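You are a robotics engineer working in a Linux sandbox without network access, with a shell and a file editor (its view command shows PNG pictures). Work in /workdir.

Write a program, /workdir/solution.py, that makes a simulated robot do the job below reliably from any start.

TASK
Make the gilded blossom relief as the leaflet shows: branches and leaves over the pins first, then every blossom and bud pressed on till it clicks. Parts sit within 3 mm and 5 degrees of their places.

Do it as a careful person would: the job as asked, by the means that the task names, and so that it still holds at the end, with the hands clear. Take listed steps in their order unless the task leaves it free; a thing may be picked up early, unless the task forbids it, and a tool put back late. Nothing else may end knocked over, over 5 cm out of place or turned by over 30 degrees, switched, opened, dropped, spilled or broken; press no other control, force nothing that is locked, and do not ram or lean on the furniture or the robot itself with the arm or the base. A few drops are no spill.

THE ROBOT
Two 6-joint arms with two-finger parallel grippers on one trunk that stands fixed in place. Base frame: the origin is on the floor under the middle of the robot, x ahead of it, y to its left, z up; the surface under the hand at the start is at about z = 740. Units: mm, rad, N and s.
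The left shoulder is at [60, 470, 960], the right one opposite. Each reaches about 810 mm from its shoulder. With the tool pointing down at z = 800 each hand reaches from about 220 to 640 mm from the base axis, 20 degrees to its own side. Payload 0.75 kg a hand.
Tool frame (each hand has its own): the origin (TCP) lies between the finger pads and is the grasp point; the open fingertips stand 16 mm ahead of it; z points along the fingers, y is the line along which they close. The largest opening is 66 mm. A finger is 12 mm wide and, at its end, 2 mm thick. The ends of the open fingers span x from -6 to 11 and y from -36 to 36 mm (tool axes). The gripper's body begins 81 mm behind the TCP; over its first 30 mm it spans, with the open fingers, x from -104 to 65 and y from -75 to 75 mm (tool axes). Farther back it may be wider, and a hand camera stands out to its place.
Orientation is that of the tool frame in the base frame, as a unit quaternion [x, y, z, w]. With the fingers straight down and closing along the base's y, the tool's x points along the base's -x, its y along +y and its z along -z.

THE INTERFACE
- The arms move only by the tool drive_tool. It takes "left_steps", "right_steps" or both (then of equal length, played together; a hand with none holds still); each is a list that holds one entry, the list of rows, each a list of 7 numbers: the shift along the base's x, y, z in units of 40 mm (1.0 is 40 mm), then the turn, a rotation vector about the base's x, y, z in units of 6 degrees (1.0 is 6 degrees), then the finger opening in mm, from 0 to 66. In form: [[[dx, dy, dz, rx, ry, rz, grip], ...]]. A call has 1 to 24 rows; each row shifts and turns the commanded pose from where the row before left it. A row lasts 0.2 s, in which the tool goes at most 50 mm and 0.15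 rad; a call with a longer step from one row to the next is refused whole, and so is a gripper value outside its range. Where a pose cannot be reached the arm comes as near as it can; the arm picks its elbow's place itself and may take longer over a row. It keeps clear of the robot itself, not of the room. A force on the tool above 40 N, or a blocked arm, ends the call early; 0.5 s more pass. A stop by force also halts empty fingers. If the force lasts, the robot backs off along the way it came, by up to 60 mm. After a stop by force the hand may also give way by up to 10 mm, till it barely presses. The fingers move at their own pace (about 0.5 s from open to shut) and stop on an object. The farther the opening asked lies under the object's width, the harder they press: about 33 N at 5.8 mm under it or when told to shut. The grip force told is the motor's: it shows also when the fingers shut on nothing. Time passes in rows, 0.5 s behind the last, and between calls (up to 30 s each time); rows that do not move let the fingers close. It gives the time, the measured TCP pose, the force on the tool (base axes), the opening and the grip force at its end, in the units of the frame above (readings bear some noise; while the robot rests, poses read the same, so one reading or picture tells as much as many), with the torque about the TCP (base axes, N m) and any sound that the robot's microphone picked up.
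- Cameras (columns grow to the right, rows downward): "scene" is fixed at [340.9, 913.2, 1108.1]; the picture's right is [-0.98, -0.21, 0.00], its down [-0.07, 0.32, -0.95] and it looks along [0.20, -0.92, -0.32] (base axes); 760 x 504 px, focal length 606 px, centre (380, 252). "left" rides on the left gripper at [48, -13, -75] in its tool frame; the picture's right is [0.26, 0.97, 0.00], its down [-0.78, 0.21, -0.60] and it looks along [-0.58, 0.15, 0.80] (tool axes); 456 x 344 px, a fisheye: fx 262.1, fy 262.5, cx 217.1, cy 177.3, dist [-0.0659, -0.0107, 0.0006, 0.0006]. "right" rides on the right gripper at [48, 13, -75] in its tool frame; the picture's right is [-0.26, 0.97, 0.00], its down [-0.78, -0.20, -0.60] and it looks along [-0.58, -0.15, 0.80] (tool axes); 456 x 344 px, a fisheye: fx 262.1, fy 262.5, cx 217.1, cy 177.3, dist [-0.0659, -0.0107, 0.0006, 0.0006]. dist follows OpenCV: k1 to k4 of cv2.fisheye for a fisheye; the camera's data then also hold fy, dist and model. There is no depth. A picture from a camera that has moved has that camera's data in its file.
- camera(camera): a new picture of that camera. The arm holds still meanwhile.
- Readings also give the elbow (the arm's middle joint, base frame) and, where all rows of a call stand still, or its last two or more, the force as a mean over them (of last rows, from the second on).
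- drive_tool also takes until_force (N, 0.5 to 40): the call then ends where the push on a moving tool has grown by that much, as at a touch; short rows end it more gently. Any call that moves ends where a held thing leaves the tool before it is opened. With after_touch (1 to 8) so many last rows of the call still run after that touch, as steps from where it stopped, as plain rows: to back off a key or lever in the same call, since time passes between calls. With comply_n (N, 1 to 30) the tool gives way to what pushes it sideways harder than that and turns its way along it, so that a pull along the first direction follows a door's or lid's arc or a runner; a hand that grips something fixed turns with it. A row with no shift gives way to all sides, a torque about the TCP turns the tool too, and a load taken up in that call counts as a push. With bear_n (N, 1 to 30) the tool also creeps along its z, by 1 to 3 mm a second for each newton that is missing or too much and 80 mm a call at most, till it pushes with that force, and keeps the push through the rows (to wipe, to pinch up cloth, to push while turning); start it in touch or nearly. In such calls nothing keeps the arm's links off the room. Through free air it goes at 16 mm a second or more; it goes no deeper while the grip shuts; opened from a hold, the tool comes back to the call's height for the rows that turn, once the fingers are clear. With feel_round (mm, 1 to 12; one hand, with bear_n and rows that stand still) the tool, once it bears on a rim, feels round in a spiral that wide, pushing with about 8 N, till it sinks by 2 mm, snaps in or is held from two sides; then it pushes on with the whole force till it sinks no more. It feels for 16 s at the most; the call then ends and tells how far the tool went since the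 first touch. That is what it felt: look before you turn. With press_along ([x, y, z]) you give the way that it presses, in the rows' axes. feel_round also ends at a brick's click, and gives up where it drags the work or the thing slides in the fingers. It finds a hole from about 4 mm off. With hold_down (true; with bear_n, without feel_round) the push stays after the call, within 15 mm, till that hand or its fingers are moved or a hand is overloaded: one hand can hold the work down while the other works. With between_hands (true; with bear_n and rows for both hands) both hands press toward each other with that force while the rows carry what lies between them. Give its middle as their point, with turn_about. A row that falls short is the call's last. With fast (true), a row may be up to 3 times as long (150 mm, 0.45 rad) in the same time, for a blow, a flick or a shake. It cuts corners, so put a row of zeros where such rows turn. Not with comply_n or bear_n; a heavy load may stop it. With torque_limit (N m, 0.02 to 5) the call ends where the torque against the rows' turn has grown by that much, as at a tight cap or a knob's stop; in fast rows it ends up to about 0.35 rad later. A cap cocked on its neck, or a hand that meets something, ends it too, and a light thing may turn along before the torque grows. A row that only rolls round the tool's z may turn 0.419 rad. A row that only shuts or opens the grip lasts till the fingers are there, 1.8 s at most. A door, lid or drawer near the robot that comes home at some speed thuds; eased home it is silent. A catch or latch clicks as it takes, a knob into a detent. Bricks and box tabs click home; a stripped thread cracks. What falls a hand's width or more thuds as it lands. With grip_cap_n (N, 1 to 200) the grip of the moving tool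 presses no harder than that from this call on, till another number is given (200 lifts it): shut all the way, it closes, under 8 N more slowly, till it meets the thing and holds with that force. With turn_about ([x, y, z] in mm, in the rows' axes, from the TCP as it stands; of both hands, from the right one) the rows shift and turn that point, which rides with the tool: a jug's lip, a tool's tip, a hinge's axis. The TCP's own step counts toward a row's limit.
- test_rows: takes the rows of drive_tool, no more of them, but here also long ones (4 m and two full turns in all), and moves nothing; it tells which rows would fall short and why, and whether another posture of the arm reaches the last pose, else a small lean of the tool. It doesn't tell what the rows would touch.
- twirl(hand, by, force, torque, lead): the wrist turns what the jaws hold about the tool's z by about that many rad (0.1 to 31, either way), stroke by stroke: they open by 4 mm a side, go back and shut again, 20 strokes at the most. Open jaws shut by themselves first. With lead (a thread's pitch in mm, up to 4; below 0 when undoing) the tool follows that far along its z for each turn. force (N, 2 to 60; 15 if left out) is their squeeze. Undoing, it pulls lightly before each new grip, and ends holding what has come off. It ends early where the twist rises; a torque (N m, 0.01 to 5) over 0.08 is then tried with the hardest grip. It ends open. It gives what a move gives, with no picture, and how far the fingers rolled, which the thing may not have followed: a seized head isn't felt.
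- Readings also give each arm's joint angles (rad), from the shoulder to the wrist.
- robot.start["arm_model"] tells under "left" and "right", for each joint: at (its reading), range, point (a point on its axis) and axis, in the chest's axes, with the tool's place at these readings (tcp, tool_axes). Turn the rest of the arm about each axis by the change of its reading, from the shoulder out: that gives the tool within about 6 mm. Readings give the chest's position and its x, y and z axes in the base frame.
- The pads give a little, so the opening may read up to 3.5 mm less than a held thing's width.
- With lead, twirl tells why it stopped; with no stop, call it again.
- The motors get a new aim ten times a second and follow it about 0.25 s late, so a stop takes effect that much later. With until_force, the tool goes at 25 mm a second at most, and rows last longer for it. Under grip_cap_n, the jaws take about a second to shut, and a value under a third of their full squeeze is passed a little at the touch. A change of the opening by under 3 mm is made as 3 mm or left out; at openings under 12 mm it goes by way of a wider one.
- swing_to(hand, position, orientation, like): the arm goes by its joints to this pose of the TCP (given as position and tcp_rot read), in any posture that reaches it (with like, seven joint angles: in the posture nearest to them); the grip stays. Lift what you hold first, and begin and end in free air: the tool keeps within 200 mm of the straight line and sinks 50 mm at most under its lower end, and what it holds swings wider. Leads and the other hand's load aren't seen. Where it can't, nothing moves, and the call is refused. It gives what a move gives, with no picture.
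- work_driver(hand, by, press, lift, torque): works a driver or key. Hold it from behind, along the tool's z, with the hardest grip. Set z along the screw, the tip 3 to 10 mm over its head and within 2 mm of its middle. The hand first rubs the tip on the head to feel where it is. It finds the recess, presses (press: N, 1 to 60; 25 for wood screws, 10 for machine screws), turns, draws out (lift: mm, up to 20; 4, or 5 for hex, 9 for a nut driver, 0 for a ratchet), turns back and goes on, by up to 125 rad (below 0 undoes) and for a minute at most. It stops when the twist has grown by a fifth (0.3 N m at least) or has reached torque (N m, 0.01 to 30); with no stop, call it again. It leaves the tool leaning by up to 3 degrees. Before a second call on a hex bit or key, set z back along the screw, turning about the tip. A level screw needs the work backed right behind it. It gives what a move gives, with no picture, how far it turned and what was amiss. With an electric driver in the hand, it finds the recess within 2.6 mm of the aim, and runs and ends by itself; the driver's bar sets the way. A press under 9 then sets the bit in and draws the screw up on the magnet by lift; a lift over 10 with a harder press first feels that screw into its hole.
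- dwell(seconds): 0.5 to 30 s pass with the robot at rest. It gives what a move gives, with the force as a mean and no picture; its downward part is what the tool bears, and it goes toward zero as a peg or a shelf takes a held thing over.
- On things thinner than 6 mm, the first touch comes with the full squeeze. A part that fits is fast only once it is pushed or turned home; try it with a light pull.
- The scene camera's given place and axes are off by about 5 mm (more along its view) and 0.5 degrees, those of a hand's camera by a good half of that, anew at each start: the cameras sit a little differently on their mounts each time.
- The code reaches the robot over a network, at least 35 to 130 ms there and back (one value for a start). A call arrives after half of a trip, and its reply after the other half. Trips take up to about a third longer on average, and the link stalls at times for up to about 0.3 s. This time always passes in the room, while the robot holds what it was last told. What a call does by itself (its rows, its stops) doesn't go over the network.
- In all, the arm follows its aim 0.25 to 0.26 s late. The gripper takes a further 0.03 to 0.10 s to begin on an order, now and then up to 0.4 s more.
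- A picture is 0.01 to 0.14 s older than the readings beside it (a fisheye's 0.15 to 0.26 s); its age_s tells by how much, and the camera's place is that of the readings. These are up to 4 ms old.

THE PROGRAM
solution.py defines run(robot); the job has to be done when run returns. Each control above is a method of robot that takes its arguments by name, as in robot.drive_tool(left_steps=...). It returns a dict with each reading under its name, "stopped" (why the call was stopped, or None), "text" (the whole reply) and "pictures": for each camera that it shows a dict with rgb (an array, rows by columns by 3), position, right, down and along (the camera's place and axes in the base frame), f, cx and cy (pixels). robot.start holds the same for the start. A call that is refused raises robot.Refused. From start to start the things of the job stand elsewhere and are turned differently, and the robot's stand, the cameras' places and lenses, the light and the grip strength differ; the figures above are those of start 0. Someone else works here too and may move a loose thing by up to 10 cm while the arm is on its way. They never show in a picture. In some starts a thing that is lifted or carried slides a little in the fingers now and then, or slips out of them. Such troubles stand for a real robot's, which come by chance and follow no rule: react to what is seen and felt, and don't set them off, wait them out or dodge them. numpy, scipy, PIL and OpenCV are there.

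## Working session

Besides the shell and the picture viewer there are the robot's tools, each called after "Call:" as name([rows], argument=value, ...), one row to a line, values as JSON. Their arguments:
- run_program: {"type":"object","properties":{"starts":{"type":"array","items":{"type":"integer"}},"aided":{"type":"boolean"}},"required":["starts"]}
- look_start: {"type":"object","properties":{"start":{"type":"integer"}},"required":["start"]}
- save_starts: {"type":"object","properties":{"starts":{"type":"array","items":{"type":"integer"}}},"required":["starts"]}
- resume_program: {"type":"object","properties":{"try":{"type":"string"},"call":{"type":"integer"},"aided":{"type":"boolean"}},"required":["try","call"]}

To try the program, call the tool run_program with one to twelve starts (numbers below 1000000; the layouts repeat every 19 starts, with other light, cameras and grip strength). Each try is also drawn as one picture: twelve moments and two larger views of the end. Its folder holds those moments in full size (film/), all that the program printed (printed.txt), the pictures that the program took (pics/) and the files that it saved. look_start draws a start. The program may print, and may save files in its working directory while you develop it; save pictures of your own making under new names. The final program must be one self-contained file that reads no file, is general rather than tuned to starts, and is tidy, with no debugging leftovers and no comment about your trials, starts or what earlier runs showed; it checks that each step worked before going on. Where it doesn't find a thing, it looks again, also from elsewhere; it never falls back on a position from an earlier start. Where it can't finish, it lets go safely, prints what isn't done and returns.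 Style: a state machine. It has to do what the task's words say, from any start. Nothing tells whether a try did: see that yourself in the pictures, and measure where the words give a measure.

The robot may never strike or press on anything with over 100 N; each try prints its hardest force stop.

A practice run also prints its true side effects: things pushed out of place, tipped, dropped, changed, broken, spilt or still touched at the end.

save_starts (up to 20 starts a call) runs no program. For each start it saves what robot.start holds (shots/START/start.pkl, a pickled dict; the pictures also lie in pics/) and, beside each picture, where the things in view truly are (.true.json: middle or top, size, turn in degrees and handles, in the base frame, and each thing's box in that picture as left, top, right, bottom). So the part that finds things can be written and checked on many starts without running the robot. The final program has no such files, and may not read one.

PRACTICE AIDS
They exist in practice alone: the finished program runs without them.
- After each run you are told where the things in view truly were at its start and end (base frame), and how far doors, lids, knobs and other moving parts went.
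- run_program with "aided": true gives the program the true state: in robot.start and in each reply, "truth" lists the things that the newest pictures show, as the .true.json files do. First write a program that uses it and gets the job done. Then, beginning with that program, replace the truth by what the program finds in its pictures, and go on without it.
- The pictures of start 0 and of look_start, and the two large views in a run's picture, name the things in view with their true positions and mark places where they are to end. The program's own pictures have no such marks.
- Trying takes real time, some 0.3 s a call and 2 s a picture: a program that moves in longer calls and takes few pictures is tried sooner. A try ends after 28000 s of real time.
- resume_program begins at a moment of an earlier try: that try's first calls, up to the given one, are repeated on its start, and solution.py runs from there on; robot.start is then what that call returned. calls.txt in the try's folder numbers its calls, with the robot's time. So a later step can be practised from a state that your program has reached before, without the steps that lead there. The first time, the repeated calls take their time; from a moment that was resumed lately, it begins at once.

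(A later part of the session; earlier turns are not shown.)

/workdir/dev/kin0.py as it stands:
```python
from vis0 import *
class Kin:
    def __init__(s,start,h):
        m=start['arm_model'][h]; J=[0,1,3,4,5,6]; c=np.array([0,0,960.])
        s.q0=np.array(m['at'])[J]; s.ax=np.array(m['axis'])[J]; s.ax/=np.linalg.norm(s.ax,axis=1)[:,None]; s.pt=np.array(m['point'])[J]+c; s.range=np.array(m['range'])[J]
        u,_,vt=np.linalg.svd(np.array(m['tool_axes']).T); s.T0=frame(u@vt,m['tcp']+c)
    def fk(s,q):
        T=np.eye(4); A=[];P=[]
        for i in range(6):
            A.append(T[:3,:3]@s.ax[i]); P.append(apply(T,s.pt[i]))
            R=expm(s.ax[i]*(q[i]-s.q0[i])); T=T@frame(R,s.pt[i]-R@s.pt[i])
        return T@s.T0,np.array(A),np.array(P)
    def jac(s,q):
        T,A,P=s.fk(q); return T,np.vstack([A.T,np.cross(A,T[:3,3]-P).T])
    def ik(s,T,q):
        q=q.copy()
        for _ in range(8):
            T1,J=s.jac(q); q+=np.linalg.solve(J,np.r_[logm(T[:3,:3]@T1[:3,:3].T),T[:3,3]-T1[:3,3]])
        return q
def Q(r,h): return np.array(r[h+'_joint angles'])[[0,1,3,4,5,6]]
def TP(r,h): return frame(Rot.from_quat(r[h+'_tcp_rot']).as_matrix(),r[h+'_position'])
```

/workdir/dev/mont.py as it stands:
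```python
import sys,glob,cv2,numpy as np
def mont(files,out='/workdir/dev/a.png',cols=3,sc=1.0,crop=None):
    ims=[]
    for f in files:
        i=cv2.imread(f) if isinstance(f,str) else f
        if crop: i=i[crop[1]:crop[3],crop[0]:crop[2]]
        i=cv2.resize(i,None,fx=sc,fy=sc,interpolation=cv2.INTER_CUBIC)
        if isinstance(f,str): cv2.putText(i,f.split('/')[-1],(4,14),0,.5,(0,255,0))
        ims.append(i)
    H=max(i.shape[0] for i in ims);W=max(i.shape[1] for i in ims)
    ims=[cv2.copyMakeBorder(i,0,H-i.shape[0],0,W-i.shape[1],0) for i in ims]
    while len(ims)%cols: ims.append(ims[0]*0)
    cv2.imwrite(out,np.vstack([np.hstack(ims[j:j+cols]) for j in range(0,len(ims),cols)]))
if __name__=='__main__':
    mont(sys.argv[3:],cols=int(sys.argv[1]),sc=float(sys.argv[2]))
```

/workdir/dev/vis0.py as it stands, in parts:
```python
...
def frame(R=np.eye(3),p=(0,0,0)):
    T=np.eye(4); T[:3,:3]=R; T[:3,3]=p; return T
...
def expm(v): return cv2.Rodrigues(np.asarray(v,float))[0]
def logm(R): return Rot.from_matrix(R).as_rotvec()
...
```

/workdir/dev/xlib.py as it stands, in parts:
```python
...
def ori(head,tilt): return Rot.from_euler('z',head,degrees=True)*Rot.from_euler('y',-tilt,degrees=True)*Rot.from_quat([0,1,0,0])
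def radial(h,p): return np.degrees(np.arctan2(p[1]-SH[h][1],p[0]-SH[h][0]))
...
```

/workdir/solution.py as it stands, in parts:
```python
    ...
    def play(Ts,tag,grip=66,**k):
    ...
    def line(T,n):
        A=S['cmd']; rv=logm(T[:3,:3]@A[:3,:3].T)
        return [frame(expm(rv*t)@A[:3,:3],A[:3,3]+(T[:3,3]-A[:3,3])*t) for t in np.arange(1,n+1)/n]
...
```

```bash
cd /workdir/dev && head -c 900 ../runs/006_start4/calls.txt; ls ../runs/006_start4; cat > t1.py <<'EOF'
import pickle
from kin0 import *
np.set_printoptions(precision=1,suppress=True,linewidth=180)
am,L=pickle.load(open('../runs/006_start4/log.pkl','rb')); K=Kin({'arm_model':am},'right'); h='right'
st=pickle.load(open('../shots/4/start.pkl','rb'))
def track(dq,nd):
    q=Q(st,h); T=K.fk(q+dq)[0]; prev=TP(st,h); out=[]
    for tag,qc,C,r in L:
        n=16 if tag=='go' else 1
        rv=np.round(np.degrees(logm(C[:3,:3]@prev[:3,:3].T))/6/n,nd)*n; d=np.round((C[:3,3]-prev[:3,3])/40/n,nd)*n
        T=frame(expm(np.radians(rv*6))@T[:3,:3],T[:3,3]+d*40); prev=C
        out.append(K.ik(T,qc+dq)-dq-Q(r,h))
    return np.array(out)*1000
A=[track(np.zeros(6),2),track(np.radians([.23,.74,-.63,-1.88,1.73,.86]),9),track(-np.radians([.23,.74,-.63,-1.88,1.73,.86]),9)]
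for i,l in enumerate(L): print(l[0].ljust(8),*[a[i] for a in A])
EOF
python3 t1.py
```

```text
1 3.8 s drive_tool
2 4.7 s drive_tool
3 5.5 s drive_tool
4 6.5 s drive_tool
5 11.9 s drive_tool
6 17.4 s drive_tool
7 18.2 s drive_tool
8 19.0 s drive_tool
9 20.1 s drive_tool
10 20.9 s drive_tool
11 21.7 s drive_tool
12 22.6 s drive_tool
13 23.4 s drive_tool
14 24.2 s drive_tool
15 25.1 s drive_tool
16 25.9 s drive_tool
17 26.7 s drive_tool
18 27.5 s drive_tool
19 28.3 s drive_tool
20 29.2 s drive_tool
21 30.0 s drive_tool
22 30.8 s drive_tool
23 31.7 s drive_tool
24 32.5 s drive_tool
25 33.3 s drive_tool
26 34.3 s drive_tool
27 35.4 s drive_tool
28 36.2 s drive_tool
29 37.0 s drive_tool
30 37.9 s drive_tool
31 38.7 s drive_tool
32 39.6 s drive_tool
33 40.6 s drive_tool
34 41.4 s drive_tool
35 42.2 s drive_tool
36 43.2 s drive_tool
37 44.0 s drive_tool
38 44.8 s drive_tool
39 45.7 s drive_tool
40 46.5 s drive_tool
41 47.4 s drive_tool
42 48.3 s drive_tool
43 49.2 s drive_tool
44 50.2 s calls.txt
film
film.png
log.pkl
pics
printed.txt
solution.py
go       [  2.   22.5 -27.9 -10.5   2.1  -7.2] [ 15.1   3.5 -10.8 -42.4 -13.2  50.7] [ -0.1  37.9 -60.1  19.5  39.8 -40.6]
wait     [  2.   22.5 -27.9 -10.5   4.1  -7.2] [ 15.1   3.5 -10.8 -42.4 -11.2  50.7] [ -0.1  37.9 -60.1  19.5  41.8 -40.6]
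wait     [  2.   20.5 -26.9 -10.5   4.1  -7.2] [ 15.1   1.5  -9.8 -42.4 -11.2  50.7] [ -0.1  35.9 -59.1  19.5  41.8 -40.6]
wait     [  2.   20.5 -24.9 -12.5   4.1  -0.2] [ 15.1   1.5  -7.8 -44.4 -11.2  57.7] [ -0.1  35.9 -57.1  17.5  41.8 -33.6]
wait     [  2.   19.5 -19.9 -14.5   0.1   1.8] [ 15.1   0.5  -2.8 -46.4 -15.2  59.7] [ -0.1  34.9 -52.1  15.5  37.8 -31.6]
wait     [  2.   17.5 -17.9 -15.5  -0.9   1.8] [ 15.1  -1.5  -0.8 -47.4 -16.2  59.7] [ -0.1  32.9 -50.1  14.5  36.8 -31.6]
ramp3    [  5.4  20.5 -14.2 -12.9   7.3   1.8] [ 18.    1.8   1.5 -43.3  -6.5  58.4] [  3.   35.6 -46.4  16.6  45.  -30.5]
ramp6    [  1.7  18.  -10.8  -5.1   3.3  -1.4] [ 14.    0.1   3.8 -34.3  -9.9  54.2] [ -1.   33.2 -42.6  23.7  40.2 -32.4]
ramp9    [  5.   16.7  -7.5 -12.3   4.    6.5] [ 16.9  -0.6   6.  -40.3  -8.2  60.1] [  2.   31.9 -38.8  15.8  40.4 -24.4]
ramp12   [ 2.3 14.4 -4.1 -5.3 -1.5  2.2] [ 13.8  -2.3   8.3 -32.3 -12.6  53.9] [ -0.9  29.6 -35.1  21.9  34.6 -28.3]
ramp15   [  5.7  15.8  -3.7 -12.9   1.2   7.4] [ 16.8  -0.9   8.6 -38.3  -9.9  56.8] [  2.1  30.2 -33.3  14.   35.9 -23.3]
ramp18   [ 6.  14.2 -1.4 -7.3  1.6  7.4] [ 16.7  -2.6  10.9 -31.4  -9.3  54.7] [  2.2  27.9 -29.6  19.2  35.1 -23.3]
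ramp21   [  5.3  14.9  -6.  -10.4  -1.1   8.2] [ 15.6  -2.3   6.2 -33.5 -11.7  53.6] [  1.3  27.6 -32.9  15.4  31.4 -22.3]
ramp24   [ 5.5 18.6 -8.7 -8.3  3.9  8.8] [ 15.5   1.1   3.5 -30.6  -6.   52.6] [  1.3  30.2 -34.1  16.6  35.7 -21.4]
ramp21   [  2.3  14.9 -13.  -14.4  -3.1   1.2] [ 12.6  -2.3  -0.8 -37.5 -13.7  46.6] [ -1.7  27.6 -39.9  11.4  29.4 -29.3]
ramp18   [ -1.   11.2 -15.4 -12.3  -1.4  -5.6] [  9.7  -5.6  -3.1 -36.4 -12.3  41.7] [ -4.8  24.9 -43.6  14.2  32.1 -36.3]
ramp15   [ -4.3   7.8 -13.7 -10.9  -7.8  -6.6] [  6.8  -8.9  -1.4 -36.3 -18.9  42.8] [ -7.9  22.2 -43.3  16.   26.9 -37.3]
ramp12   [ -4.7   4.4 -14.1 -10.3  -8.5  -9.8] [  6.8 -12.3  -1.7 -37.3 -19.6  41.9] [ -7.9  19.6 -45.1  16.9  27.6 -40.3]
ramp9    [ -2.    1.7 -17.5 -14.3  -2.   -5.5] [  9.9 -15.6  -4.  -42.3 -14.2  48.1] [ -5.   16.9 -48.8  13.8  34.4 -36.4]
ramp6    [ -5.3  -1.  -13.8  -9.1  -4.7 -10.4] [  7.  -18.9   0.8 -38.3 -17.9  45.2] [ -8.   14.2 -45.6  19.7  32.2 -41.4]
ramp3    [ -1.6  -3.5 -12.2 -12.9  -3.7  -1.2] [ 11.  -22.2   3.5 -43.3 -17.5  55.4] [ -4.   11.6 -44.4  16.6  34.  -33.5]
ramp0    [  0.   -5.5 -13.9 -15.5  -4.9   1.8] [ 13.1 -24.5   3.2 -47.4 -20.2  59.7] [ -2.1   9.9 -46.1  14.5  32.8 -31.6]
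ramp-3   [ -0.4  -8.4 -16.7 -16.9  -1.3   2.7] [ 13.1 -27.9   1.9 -50.5 -17.9  61.9] [ -2.1   7.2 -48.9  13.5  36.6 -31.7]
ramp-6   [  0.8 -11.8 -15.1 -20.2  -6.5   5.1] [ 14.2 -31.2   3.7 -55.6 -23.6  65.2] [ -1.2   4.5 -48.7  10.5  32.4 -30.8]
ramp-9   [ -1.6 -15.  -15.9 -15.5  -3.5   2.9] [ 11.2 -34.5   3.4 -50.7 -21.2  62.5] [ -4.2   1.9 -50.5  17.5  36.2 -36. ]
ramp-12  [  3.  -16.  -15.6 -19.6  -3.7   9.6] [ 15.3 -35.8   4.2 -54.9 -21.9  68.9] [ -0.2   1.2 -51.2  15.5  37.  -32.1]
ramp-15  [  1.5 -16.9 -14.4 -21.6  -4.2  13.2] [ 13.3 -37.1   5.9 -57.1 -22.6  72.2] [ -2.2   0.5 -51.   15.6  37.8 -31.3]
ramp-18  [  2.9 -14.7 -16.2 -24.3  -1.8  17.5] [ 14.3 -35.4   4.7 -60.4 -20.3  76.6] [ -1.2   2.8 -53.8  14.6  41.6 -29.6]
ramp-21  [  2.3 -15.9 -13.5 -20.7  -3.6  16.6] [ 13.4 -36.7   8.4 -57.6 -23.   76.1] [ -2.2   2.1 -51.6  19.7  40.5 -32.8]
ramp-24  [  2.6 -18.  -15.8 -28.9  -5.7  22.5] [ 13.4 -39.    7.2 -67.  -25.7  82.5] [ -2.2   0.4 -54.4  12.9  39.3 -29.1]
ramp-21  [  7.3 -14.9 -10.5 -22.7   3.4  26.6] [ 18.4 -35.7  11.4 -59.6 -16.   86.1] [  2.8   3.1 -48.6  17.7  47.5 -22.8]
ramp-18  [  9.9  -9.7  -7.2 -18.3   1.2  20.5] [ 21.3 -30.4  13.7 -54.4 -17.3  79.6] [  5.8   7.8 -44.8  20.6  44.6 -26.6]
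ramp-15  [  8.5  -6.9  -7.4 -17.6   7.8  21.2] [ 20.3 -27.1  12.9 -53.1 -10.6  80.2] [  4.8  10.5 -44.   19.6  49.8 -23.3]
ramp-12  [  8.   -4.   -4.6 -16.6  -0.7  18.6] [ 20.3 -23.8  15.2 -51.9 -18.9  77.9] [  4.8  13.2 -40.2  18.5  40.  -23.1]
ramp-9   [  6.4  -1.   -5.9 -13.5   5.5  16.9] [ 19.2 -20.5  13.4 -48.7 -12.2  76.5] [  3.8  15.9 -40.5  19.5  45.2 -22. ]
ramp-6   [ 3.8  2.2 -5.1 -6.2  3.5 10.1] [ 17.2 -17.2  13.7 -41.6 -13.6  70.2] [  1.8  18.5 -38.7  24.5  42.4 -25.8]
ramp-3   [  4.6   5.6  -9.7 -13.9   4.7   9.7] [ 18.1 -13.9   8.9 -47.5 -11.9  68.9] [  2.9  21.2 -41.9  16.5  42.6 -24.7]
ramp0    [  3.    8.5 -10.9 -10.5   7.1   6.8] [ 16.1 -10.5   6.2 -42.4  -8.2  64.7] [  0.9  23.9 -43.1  19.5  44.8 -26.6]
ramp3    [ 1.4 11.5 -9.2 -5.9 -3.7  3.8] [ 14.   -7.2   6.5 -36.3 -17.5  60.4] [ -1.   26.6 -41.4  23.6  34.  -28.5]
ramp6    [ 2.7 14.  -6.8 -9.1  2.3  2.6] [ 15.   -3.9   7.8 -38.3 -10.9  58.2] [ -0.   29.2 -38.6  19.7  39.2 -28.4]
ramp9    [ 1.  16.7 -9.5 -5.3  5.  -0.5] [ 12.9  -0.6   4.  -33.3  -7.2  53.1] [ -2.   31.9 -40.8  22.8  41.4 -31.4]
ramp12   [  2.3  17.4 -13.1  -7.3   5.5   1.2] [ 13.8   0.7  -0.7 -34.3  -5.6  52.9] [ -0.9  32.6 -44.1  19.9  41.6 -29.3]
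ramp15   [  5.7  15.8 -10.7  -5.9   4.2   5.4] [ 16.8  -0.9   1.6 -31.3  -6.9  54.8] [  2.1  30.2 -40.3  21.   38.9 -25.3]
ramp18   [  8.   12.2  -8.4 -12.3  -5.4  10.4] [ 18.7  -4.6   3.9 -36.4 -16.3  57.7] [  4.2  25.9 -36.6  14.2  28.1 -20.3]
ramp21   [ 7.3 14.9 -6.  -7.4  0.9 10.2] [ 17.6  -2.3   6.2 -30.5  -9.7  55.6] [  3.3  27.6 -32.9  18.4  33.4 -20.3]
ramp24   [  7.5  18.6 -11.7  -5.3   5.9   5.8] [ 17.5   1.1   0.5 -27.6  -4.   49.6] [  3.3  30.2 -37.1  19.6  37.7 -24.4]
```

```bash
cd /workdir && python3 - <<'EOF'
s=open('solution.py').read()
i=s.index("    try:\n")
s=s[:i]+'''    try:
      for p,tilt in (([380,-30,830],15),):
        T=frame(ori(radial(h,p),tilt).as_matrix(),p); play(line(T,16),'go')
        q0=S['q'].copy(); u=np.array([1,-3,1.3,1.3,1.2,1.3])*.001; rng=np.random.default_rng(0)
        for name,A,B,per,n in (('A',10,0,1,24),('B',10,0,2,24),('C',16,3,1,24),('D',7,2,2,24),('E',12,2,1,12),('F',8,2,3,24)):
          for k in range(6):
            play([K.fk(q0+u*10*rng.choice([-1,1],6))[0]]*2,'off')
            play([K.fk(q0+u*a*(-1)**(i//per))[0] for i,a in enumerate(np.linspace(A,B,n-1))]+[T],'dither'+name)
    finally: pickle.dump((robot.start['arm_model'],log),open('log.pkl','wb'))
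'''
open('solution.py','w').write(s)
EOF
```

```text
(no output)
```

Call:
run_program(starts=[4], aided=true)

```text
start 4: the program ran to its end; ended at 224 s after 73 calls; force stops 0; side effects: none; picture: runs/007_start4/film.png
truly, at the start (base frame, mm): gilded panel middle [496.0, 16.0, 758.0], turned -96.0 degrees; thick branch middle [407.0, 276.0, 744.0], turned -118.0 degrees; long branch middle [623.0, 295.0, 744.0], turned -136.0 degrees; forked branch middle [408.0, 445.0, 744.0], turned -94.0 degrees; bent branch middle [582.0, 341.0, 744.0], turned -101.0 degrees; leaf rosette middle [660.0, 167.0, 744.0], turned -67.0 degrees; leaf rosette middle [675.0, 239.0, 744.0], turned -73.0 degrees; leaf rosette middle [709.0, 382.0, 744.0], turned -25.0 degrees; white blossom middle [449.0, -183.0, 747.0], turned -91.0 degrees; white blossom middle [512.0, -266.0, 747.0], turned -64.0 degrees; white blossom middle [656.0, -364.0, 747.0], turned -33.0 degrees; white blossom middle [329.0, -276.0, 747.0], turned 10.0 degrees; white blossom middle [574.0, -262.0, 747.0], turned 33.0 degrees; pink blossom middle [449.0, -246.0, 747.0], turned 36.0 degrees; pink blossom middle [562.0, -341.0, 747.0], turned 79.0 degrees; pink blossom middle [647.0, -185.0, 747.0], turned 128.0 degrees
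truly, at the end (base frame, mm): gilded panel middle [496.0, 16.0, 758.0], turned -96.0 degrees; thick branch middle [407.0, 276.0, 744.0], turned -118.0 degrees; long branch middle [623.0, 295.0, 744.0], turned -136.0 degrees; forked branch middle [408.0, 445.0, 744.0], turned -94.0 degrees; bent branch middle [582.0, 341.0, 744.0], turned -101.0 degrees; leaf rosette middle [660.0, 167.0, 744.0], turned -67.0 degrees; leaf rosette middle [675.0, 239.0, 744.0], turned -73.0 degrees; leaf rosette middle [709.0, 382.0, 744.0], turned -25.0 degrees; white blossom middle [449.0, -183.0, 747.0], turned -91.0 degrees; white blossom middle [512.0, -266.0, 747.0], turned -64.0 degrees; white blossom middle [656.0, -364.0, 747.0], turned -33.0 degrees; white blossom middle [329.0, -276.0, 747.0], turned 10.0 degrees; white blossom middle [574.0, -262.0, 747.0], turned 33.0 degrees; pink blossom middle [449.0, -246.0, 747.0], turned 36.0 degrees; pink blossom middle [562.0, -341.0, 747.0], turned 79.0 degrees; pink blossom middle [647.0, -185.0, 747.0], turned 128.0 degrees
 2.0] [0.12, -0.12, -0.01] 
ditherE 168.1 e [  5.05   4.68 -18.83 -12.     9.64   8.35] p [2.  3.3 2.9] F [-0.5, 1.1, 0.4] [0.05, -0.1, 0.04] 
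off 169.2 e [  8.05 -16.32 -17.83 -11.     4.64   9.35] p [ 1.97  7.49 14.25] F [1.2, 0.7, -4.2] [0.18, -0.06, -0.02] 
ditherE 172.2 e [  8.05   4.68 -17.83 -19.    11.64  18.35] p [-0.1  3.3  1.6] F [2.8, 3.0, 0.5] [-0.05, 0.03, -0.04] 
off 173.3 e [  2.05  17.68 -24.83 -13.     4.64  17.35] p [ 3.64  3.8  -1.65] F [-4.0, -5.8, 1.1] [-0.21, 0.07, 0.08] 
ditherE 176.5 e [  8.05  -0.32 -24.83 -17.     9.64  15.35] p [2.1 6.7 7.2] F [-1.2, -1.7, -1.7] [0.06, 0.03, -0.02] 
off 177.5 e [  5.05  20.68 -30.83 -10.    14.64  15.35] p [ 1.73  4.69 -2.81] F [-4.1, -5.7, 1.0] [0.11, -0.16, 0.03] 
ditherE 180.5 e [  8.05   2.68 -13.83 -14.     6.64  15.35] p [0.1 3.8 2.2] F [1.8, 1.4, 0.4] [-0.09, 0.11, -0.04] 
off 181.6 e [  8.05 -14.32 -21.83 -18.     1.64  12.35] p [ 3.19  8.14 14.49] F [0.7, 1.8, -3.5] [-0.1, 0.15, -0.01] 
ditherE 184.6 e [  7.05   2.68 -13.83 -17.     4.64   9.35] p [1.5 3.2 3. ] F [-1.2, -0.9, -0.6] [0.08, -0.11, 0.03] 
off 185.7 e [  8.05 -14.32 -11.83 -11.     9.64   7.35] p [ 0.34  4.23 10.93] F [4.2, 7.4, -3.1] [0.02, -0.09, 0.02] 
ditherF 191.2 e [  8.05   1.68 -17.83 -19.     7.64  13.35] p [0.6 4.3 4.2] F [-1.2, -2.2, -0.3] [0.19, -0.06, -0.01] 
off 192.2 e [  2.05 -13.32 -26.83 -10.    14.64  10.35] p [ 4.76  6.18 15.05] F [1.2, 1.0, -3.5] [0.09, -0.19, 0.02] 
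ditherF 197.7 e [  8.05   2.68 -20.83 -16.     7.64  18.35] p [0.7 5.3 4.5] F [0.1, -0.2, -0.3] [-0.08, 0.12, -0.03] 
off 198.7 e [  7.05  20.68 -16.83 -13.     6.64  14.35] p [-0.47  2.54 -6.07] F [0.8, 1.0, 2.4] [-0.17, 0.05, 0.06] 
ditherF 204.2 e [  7.05  -0.32 -15.83 -16.    13.64  16.35] p [0.8 3.3 4.6] F [1.4, 2.4, -1.6] [0.1, -0.16, 0.02] 
off 205.2 e [  5.05 -13.32 -28.83 -18.    11.64   7.35] p [ 5.03  7.3  16.19] F [2.2, 3.5, -3.1] [-0.13, 0.13, -0.06] 
ditherF 210.7 e [  8.05   1.68 -15.83 -16.     7.64  13.35] p [0.2 4.  3.9] F [1.6, 1.9, 0.0] [-0.03, 0.11, -0.03] 
off 211.7 e [ 10.05 -18.32 -17.83 -13.     2.64  14.35] p [ 1.35  7.92 15.45] F [0.3, 0.1, -3.9] [0.12, -0.14, 0.07] 
ditherF 217.2 e [ 12.05   2.68 -22.83 -17.     9.64  18.35] p [0.4 6.2 4.5] F [-1.3, -2.9, -0.5] [0.2, -0.06, 0.02] 
off 218.2 e [  7.05 -16.32 -11.83 -16.     2.64  14.35] p [ 1.71  5.14 12.35] F [3.3, 5.4, -3.5] [-0.03, 0.05, -0.03] 
ditherF 223.7 e [ 12.05   1.68 -25.83 -19.    13.64  20.35] p [0.7 7.  6.8] F [0.6, 0.0, -1.7] [-0.06, -0.01, 0.05]
```

```bash
cd /workdir && grep dither runs/007_start4/printed.txt | cut -c1-170 
```

```text
ditherA 10.4 e [  5.05   4.68 -17.83 -14.     2.64  11.35] p [2.5 3.9 2.7] F [-2.5, -4.0, 0.6] [0.06, -0.11, 0.0] 
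ditherA 16.9 e [  5.05  -5.32 -15.83 -14.     4.64  15.35] p [2.7 4.5 7.7] F [-0.4, -0.2, -1.3] [0.0, -0.06, 0.01] 
ditherA 23.4 e [  8.05   2.68 -20.83 -16.    11.64  18.35] p [1.2 4.6 3.7] F [0.5, 0.7, -1.0] [-0.03, 0.0, 0.02] 
ditherA 29.9 e [  7.05   2.68 -15.83 -12.     2.64  11.35] p [0.6 4.5 2.8] F [1.4, 1.8, 0.4] [-0.18, 0.06, 0.0] 
ditherA 36.4 e [  7.05   4.68 -13.83 -17.     0.64  18.35] p [1.6 3.4 1.2] F [-0.7, -1.0, 1.2] [-0.17, 0.05, 0.05] 
ditherA 42.9 e [  5.05  -0.32 -22.83 -10.    11.64  11.35] p [2.5 5.2 7. ] F [-0.7, -1.3, -0.3] [0.04, -0.08, 0.09] 
ditherB 49.4 e [  7.05  -4.32 -10.83 -14.     4.64  18.35] p [0.9 3.3 5.1] F [0.2, 0.6, -0.8] [0.11, -0.13, 0.01] 
ditherB 55.9 e [  8.05  -4.32  -6.83 -16.    -2.36  22.35] p [-0.1  4.3  4.2] F [2.4, 3.9, -1.2] [-0.08, 0.06, 0.04] 
ditherB 62.4 e [  7.05   1.68 -20.83 -14.    11.64  15.35] p [1.3 4.7 4.6] F [3.3, 3.3, 0.1] [-0.12, 0.16, -0.03] 
ditherB 68.9 e [  8.05   1.68 -15.83 -12.     4.64  13.35] p [0.7 5.1 3.7] F [-0.9, -2.1, 0.3] [0.09, 0.02, -0.03] 
ditherB 75.4 e [  7.05   1.68 -18.83 -16.     4.64  13.35] p [2.1 5.3 5.2] F [-2.3, -3.6, -0.3] [0.13, -0.04, -0.02] 
ditherB 81.9 e [  8.05   1.68 -20.83 -16.     2.64  13.35] p [2.2 6.6 5.7] F [-1.2, -1.1, -1.2] [0.13, -0.03, -0.04] 
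ditherC 88.4 e [  5.05   1.68 -18.83 -16.     2.64  13.35] p [3.2 5.  5.8] F [0.0, 0.6, -2.5] [0.09, -0.03, -0.03] 
ditherC 94.9 e [  7.05  -0.32 -24.83 -16.    14.64  16.35] p [2.  4.8 6.8] F [3.8, 5.3, -0.6] [-0.14, 0.15, -0.03] 
ditherC 101.4 e [  7.05  -4.32 -18.83 -16.     7.64  13.35] p [1.8 5.2 7.2] F [-1.3, -2.5, -2.1] [0.18, -0.11, -0.01] 
ditherC 107.9 e [  8.05   2.68 -17.83 -16.     6.64  15.35] p [1.  4.7 3.9] F [-1.5, -2.3, -0.6] [0.02, -0.05, 0.01] 
ditherC 114.4 e [  8.05   1.68 -20.83 -16.     2.64  15.35] p [2.  6.3 5.8] F [-2.0, -2.7, -1.1] [0.03, -0.15, 0.03] 
ditherC 120.9 e [  7.05   2.68 -18.83 -16.     9.64  20.35] p [1.5 4.5 4.3] F [1.3, 1.5, -0.3] [-0.05, 0.0, 0.01] 
ditherD 127.4 e [  7.05  -2.32 -18.83 -16.     6.64  18.35] p [1.8 5.2 6.4] F [0.6, 1.0, 0.1] [-0.01, 0.1, -0.02] 
ditherD 133.9 e [  8.05  -4.32 -17.83 -16.     9.64  13.35] p [1.2 4.6 6.2] F [2.0, 2.2, -1.3] [-0.06, 0.04, -0.02] 
ditherD 140.4 e [  7.05  -2.32 -13.83  -9.     6.64   6.35] p [0.6 4.7 5.9] F [0.2, 0.3, -1.4] [0.15, -0.14, 0.0] 
ditherD 146.9 e [  5.05  -2.32 -15.83 -17.     4.64  11.35] p [2.5 4.1 6.1] F [0.6, -0.1, -1.1] [-0.14, 0.04, 0.02] 
ditherD 153.4 e [  7.05  -0.32 -11.83 -14.     4.64  15.35] p [0.4 3.6 3.3] F [2.5, 4.1, 1.1] [-0.12, 0.14, 0.02] 
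ditherD 159.9 e [  3.05  -2.32 -15.83 -16.     7.64  13.35] p [2.7 3.  5.8] F [3.6, 6.1, -1.6] [-0.13, 0.02, 0.05] 
ditherE 164.0 e [  3.05  -2.32 -11.83 -16.    -2.36  11.35] p [3.2 3.6 4.7] F [0.5, 1.0, -1.0] [-0.14, 0.16, 0.0] 
ditherE 168.1 e [  5.05   4.68 -18.83 -12.     9.64   8.35] p [2.  3.3 2.9] F [-0.5, 1.1, 0.4] [0.05, -0.1, 0.04] 
ditherE 172.2 e [  8.05   4.68 -17.83 -19.    11.64  18.35] p [-0.1  3.3  1.6] F [2.8, 3.0, 0.5] [-0.05, 0.03, -0.04] 
ditherE 176.5 e [  8.05  -0.32 -24.83 -17.     9.64  15.35] p [2.1 6.7 7.2] F [-1.2, -1.7, -1.7] [0.06, 0.03, -0.02] 
ditherE 180.5 e [  8.05   2.68 -13.83 -14.     6.64  15.35] p [0.1 3.8 2.2] F [1.8, 1.4, 0.4] [-0.09, 0.11, -0.04] 
ditherE 184.6 e [  7.05   2.68 -13.83 -17.     4.64   9.35] p [1.5 3.2 3. ] F [-1.2, -0.9, -0.6] [0.08, -0.11, 0.03] 
ditherF 191.2 e [  8.05   1.68 -17.83 -19.     7.64  13.35] p [0.6 4.3 4.2] F [-1.2, -2.2, -0.3] [0.19, -0.06, -0.01] 
ditherF 197.7 e [  8.05   2.68 -20.83 -16.     7.64  18.35] p [0.7 5.3 4.5] F [0.1, -0.2, -0.3] [-0.08, 0.12, -0.03] 
ditherF 204.2 e [  7.05  -0.32 -15.83 -16.    13.64  16.35] p [0.8 3.3 4.6] F [1.4, 2.4, -1.6] [0.1, -0.16, 0.02] 
ditherF 210.7 e [  8.05   1.68 -15.83 -16.     7.64  13.35] p [0.2 4.  3.9] F [1.6, 1.9, 0.0] [-0.03, 0.11, -0.03] 
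ditherF 217.2 e [ 12.05   2.68 -22.83 -17.     9.64  18.35] p [0.4 6.2 4.5] F [-1.3, -2.9, -0.5] [0.2, -0.06, 0.02] 
ditherF 223.7 e [ 12.05   1.68 -25.83 -19.    13.64  20.35] p [0.7 7.  6.8] F [0.6, 0.0, -1.7] [-0.06, -0.01, 0.05] 
```

```bash
cd /workdir && python3 dev/mont.py 4 0.9 $(for i in 0 1 2 3 5 7 8 9 ; do echo shots/$i/pics/000_left.png shots/$i/pics/000_right.png; done); cat shots/0/pics/000_left.json
```

```text
{"position": [237.7, 27.0, 1145.8], "right": [-0.2504, 0.968, 0.0174], "down": [0.7819, 0.1915, 0.5931], "along": [0.5709, 0.162, -0.8049], "f": 262.1, "cx": 217.1, "cy": 177.3, "fy": 262.5, "dist": [-0.0659, -0.0107, 0.0006, 0.0006], "model": "fisheye", "age_s": 0.23}
```

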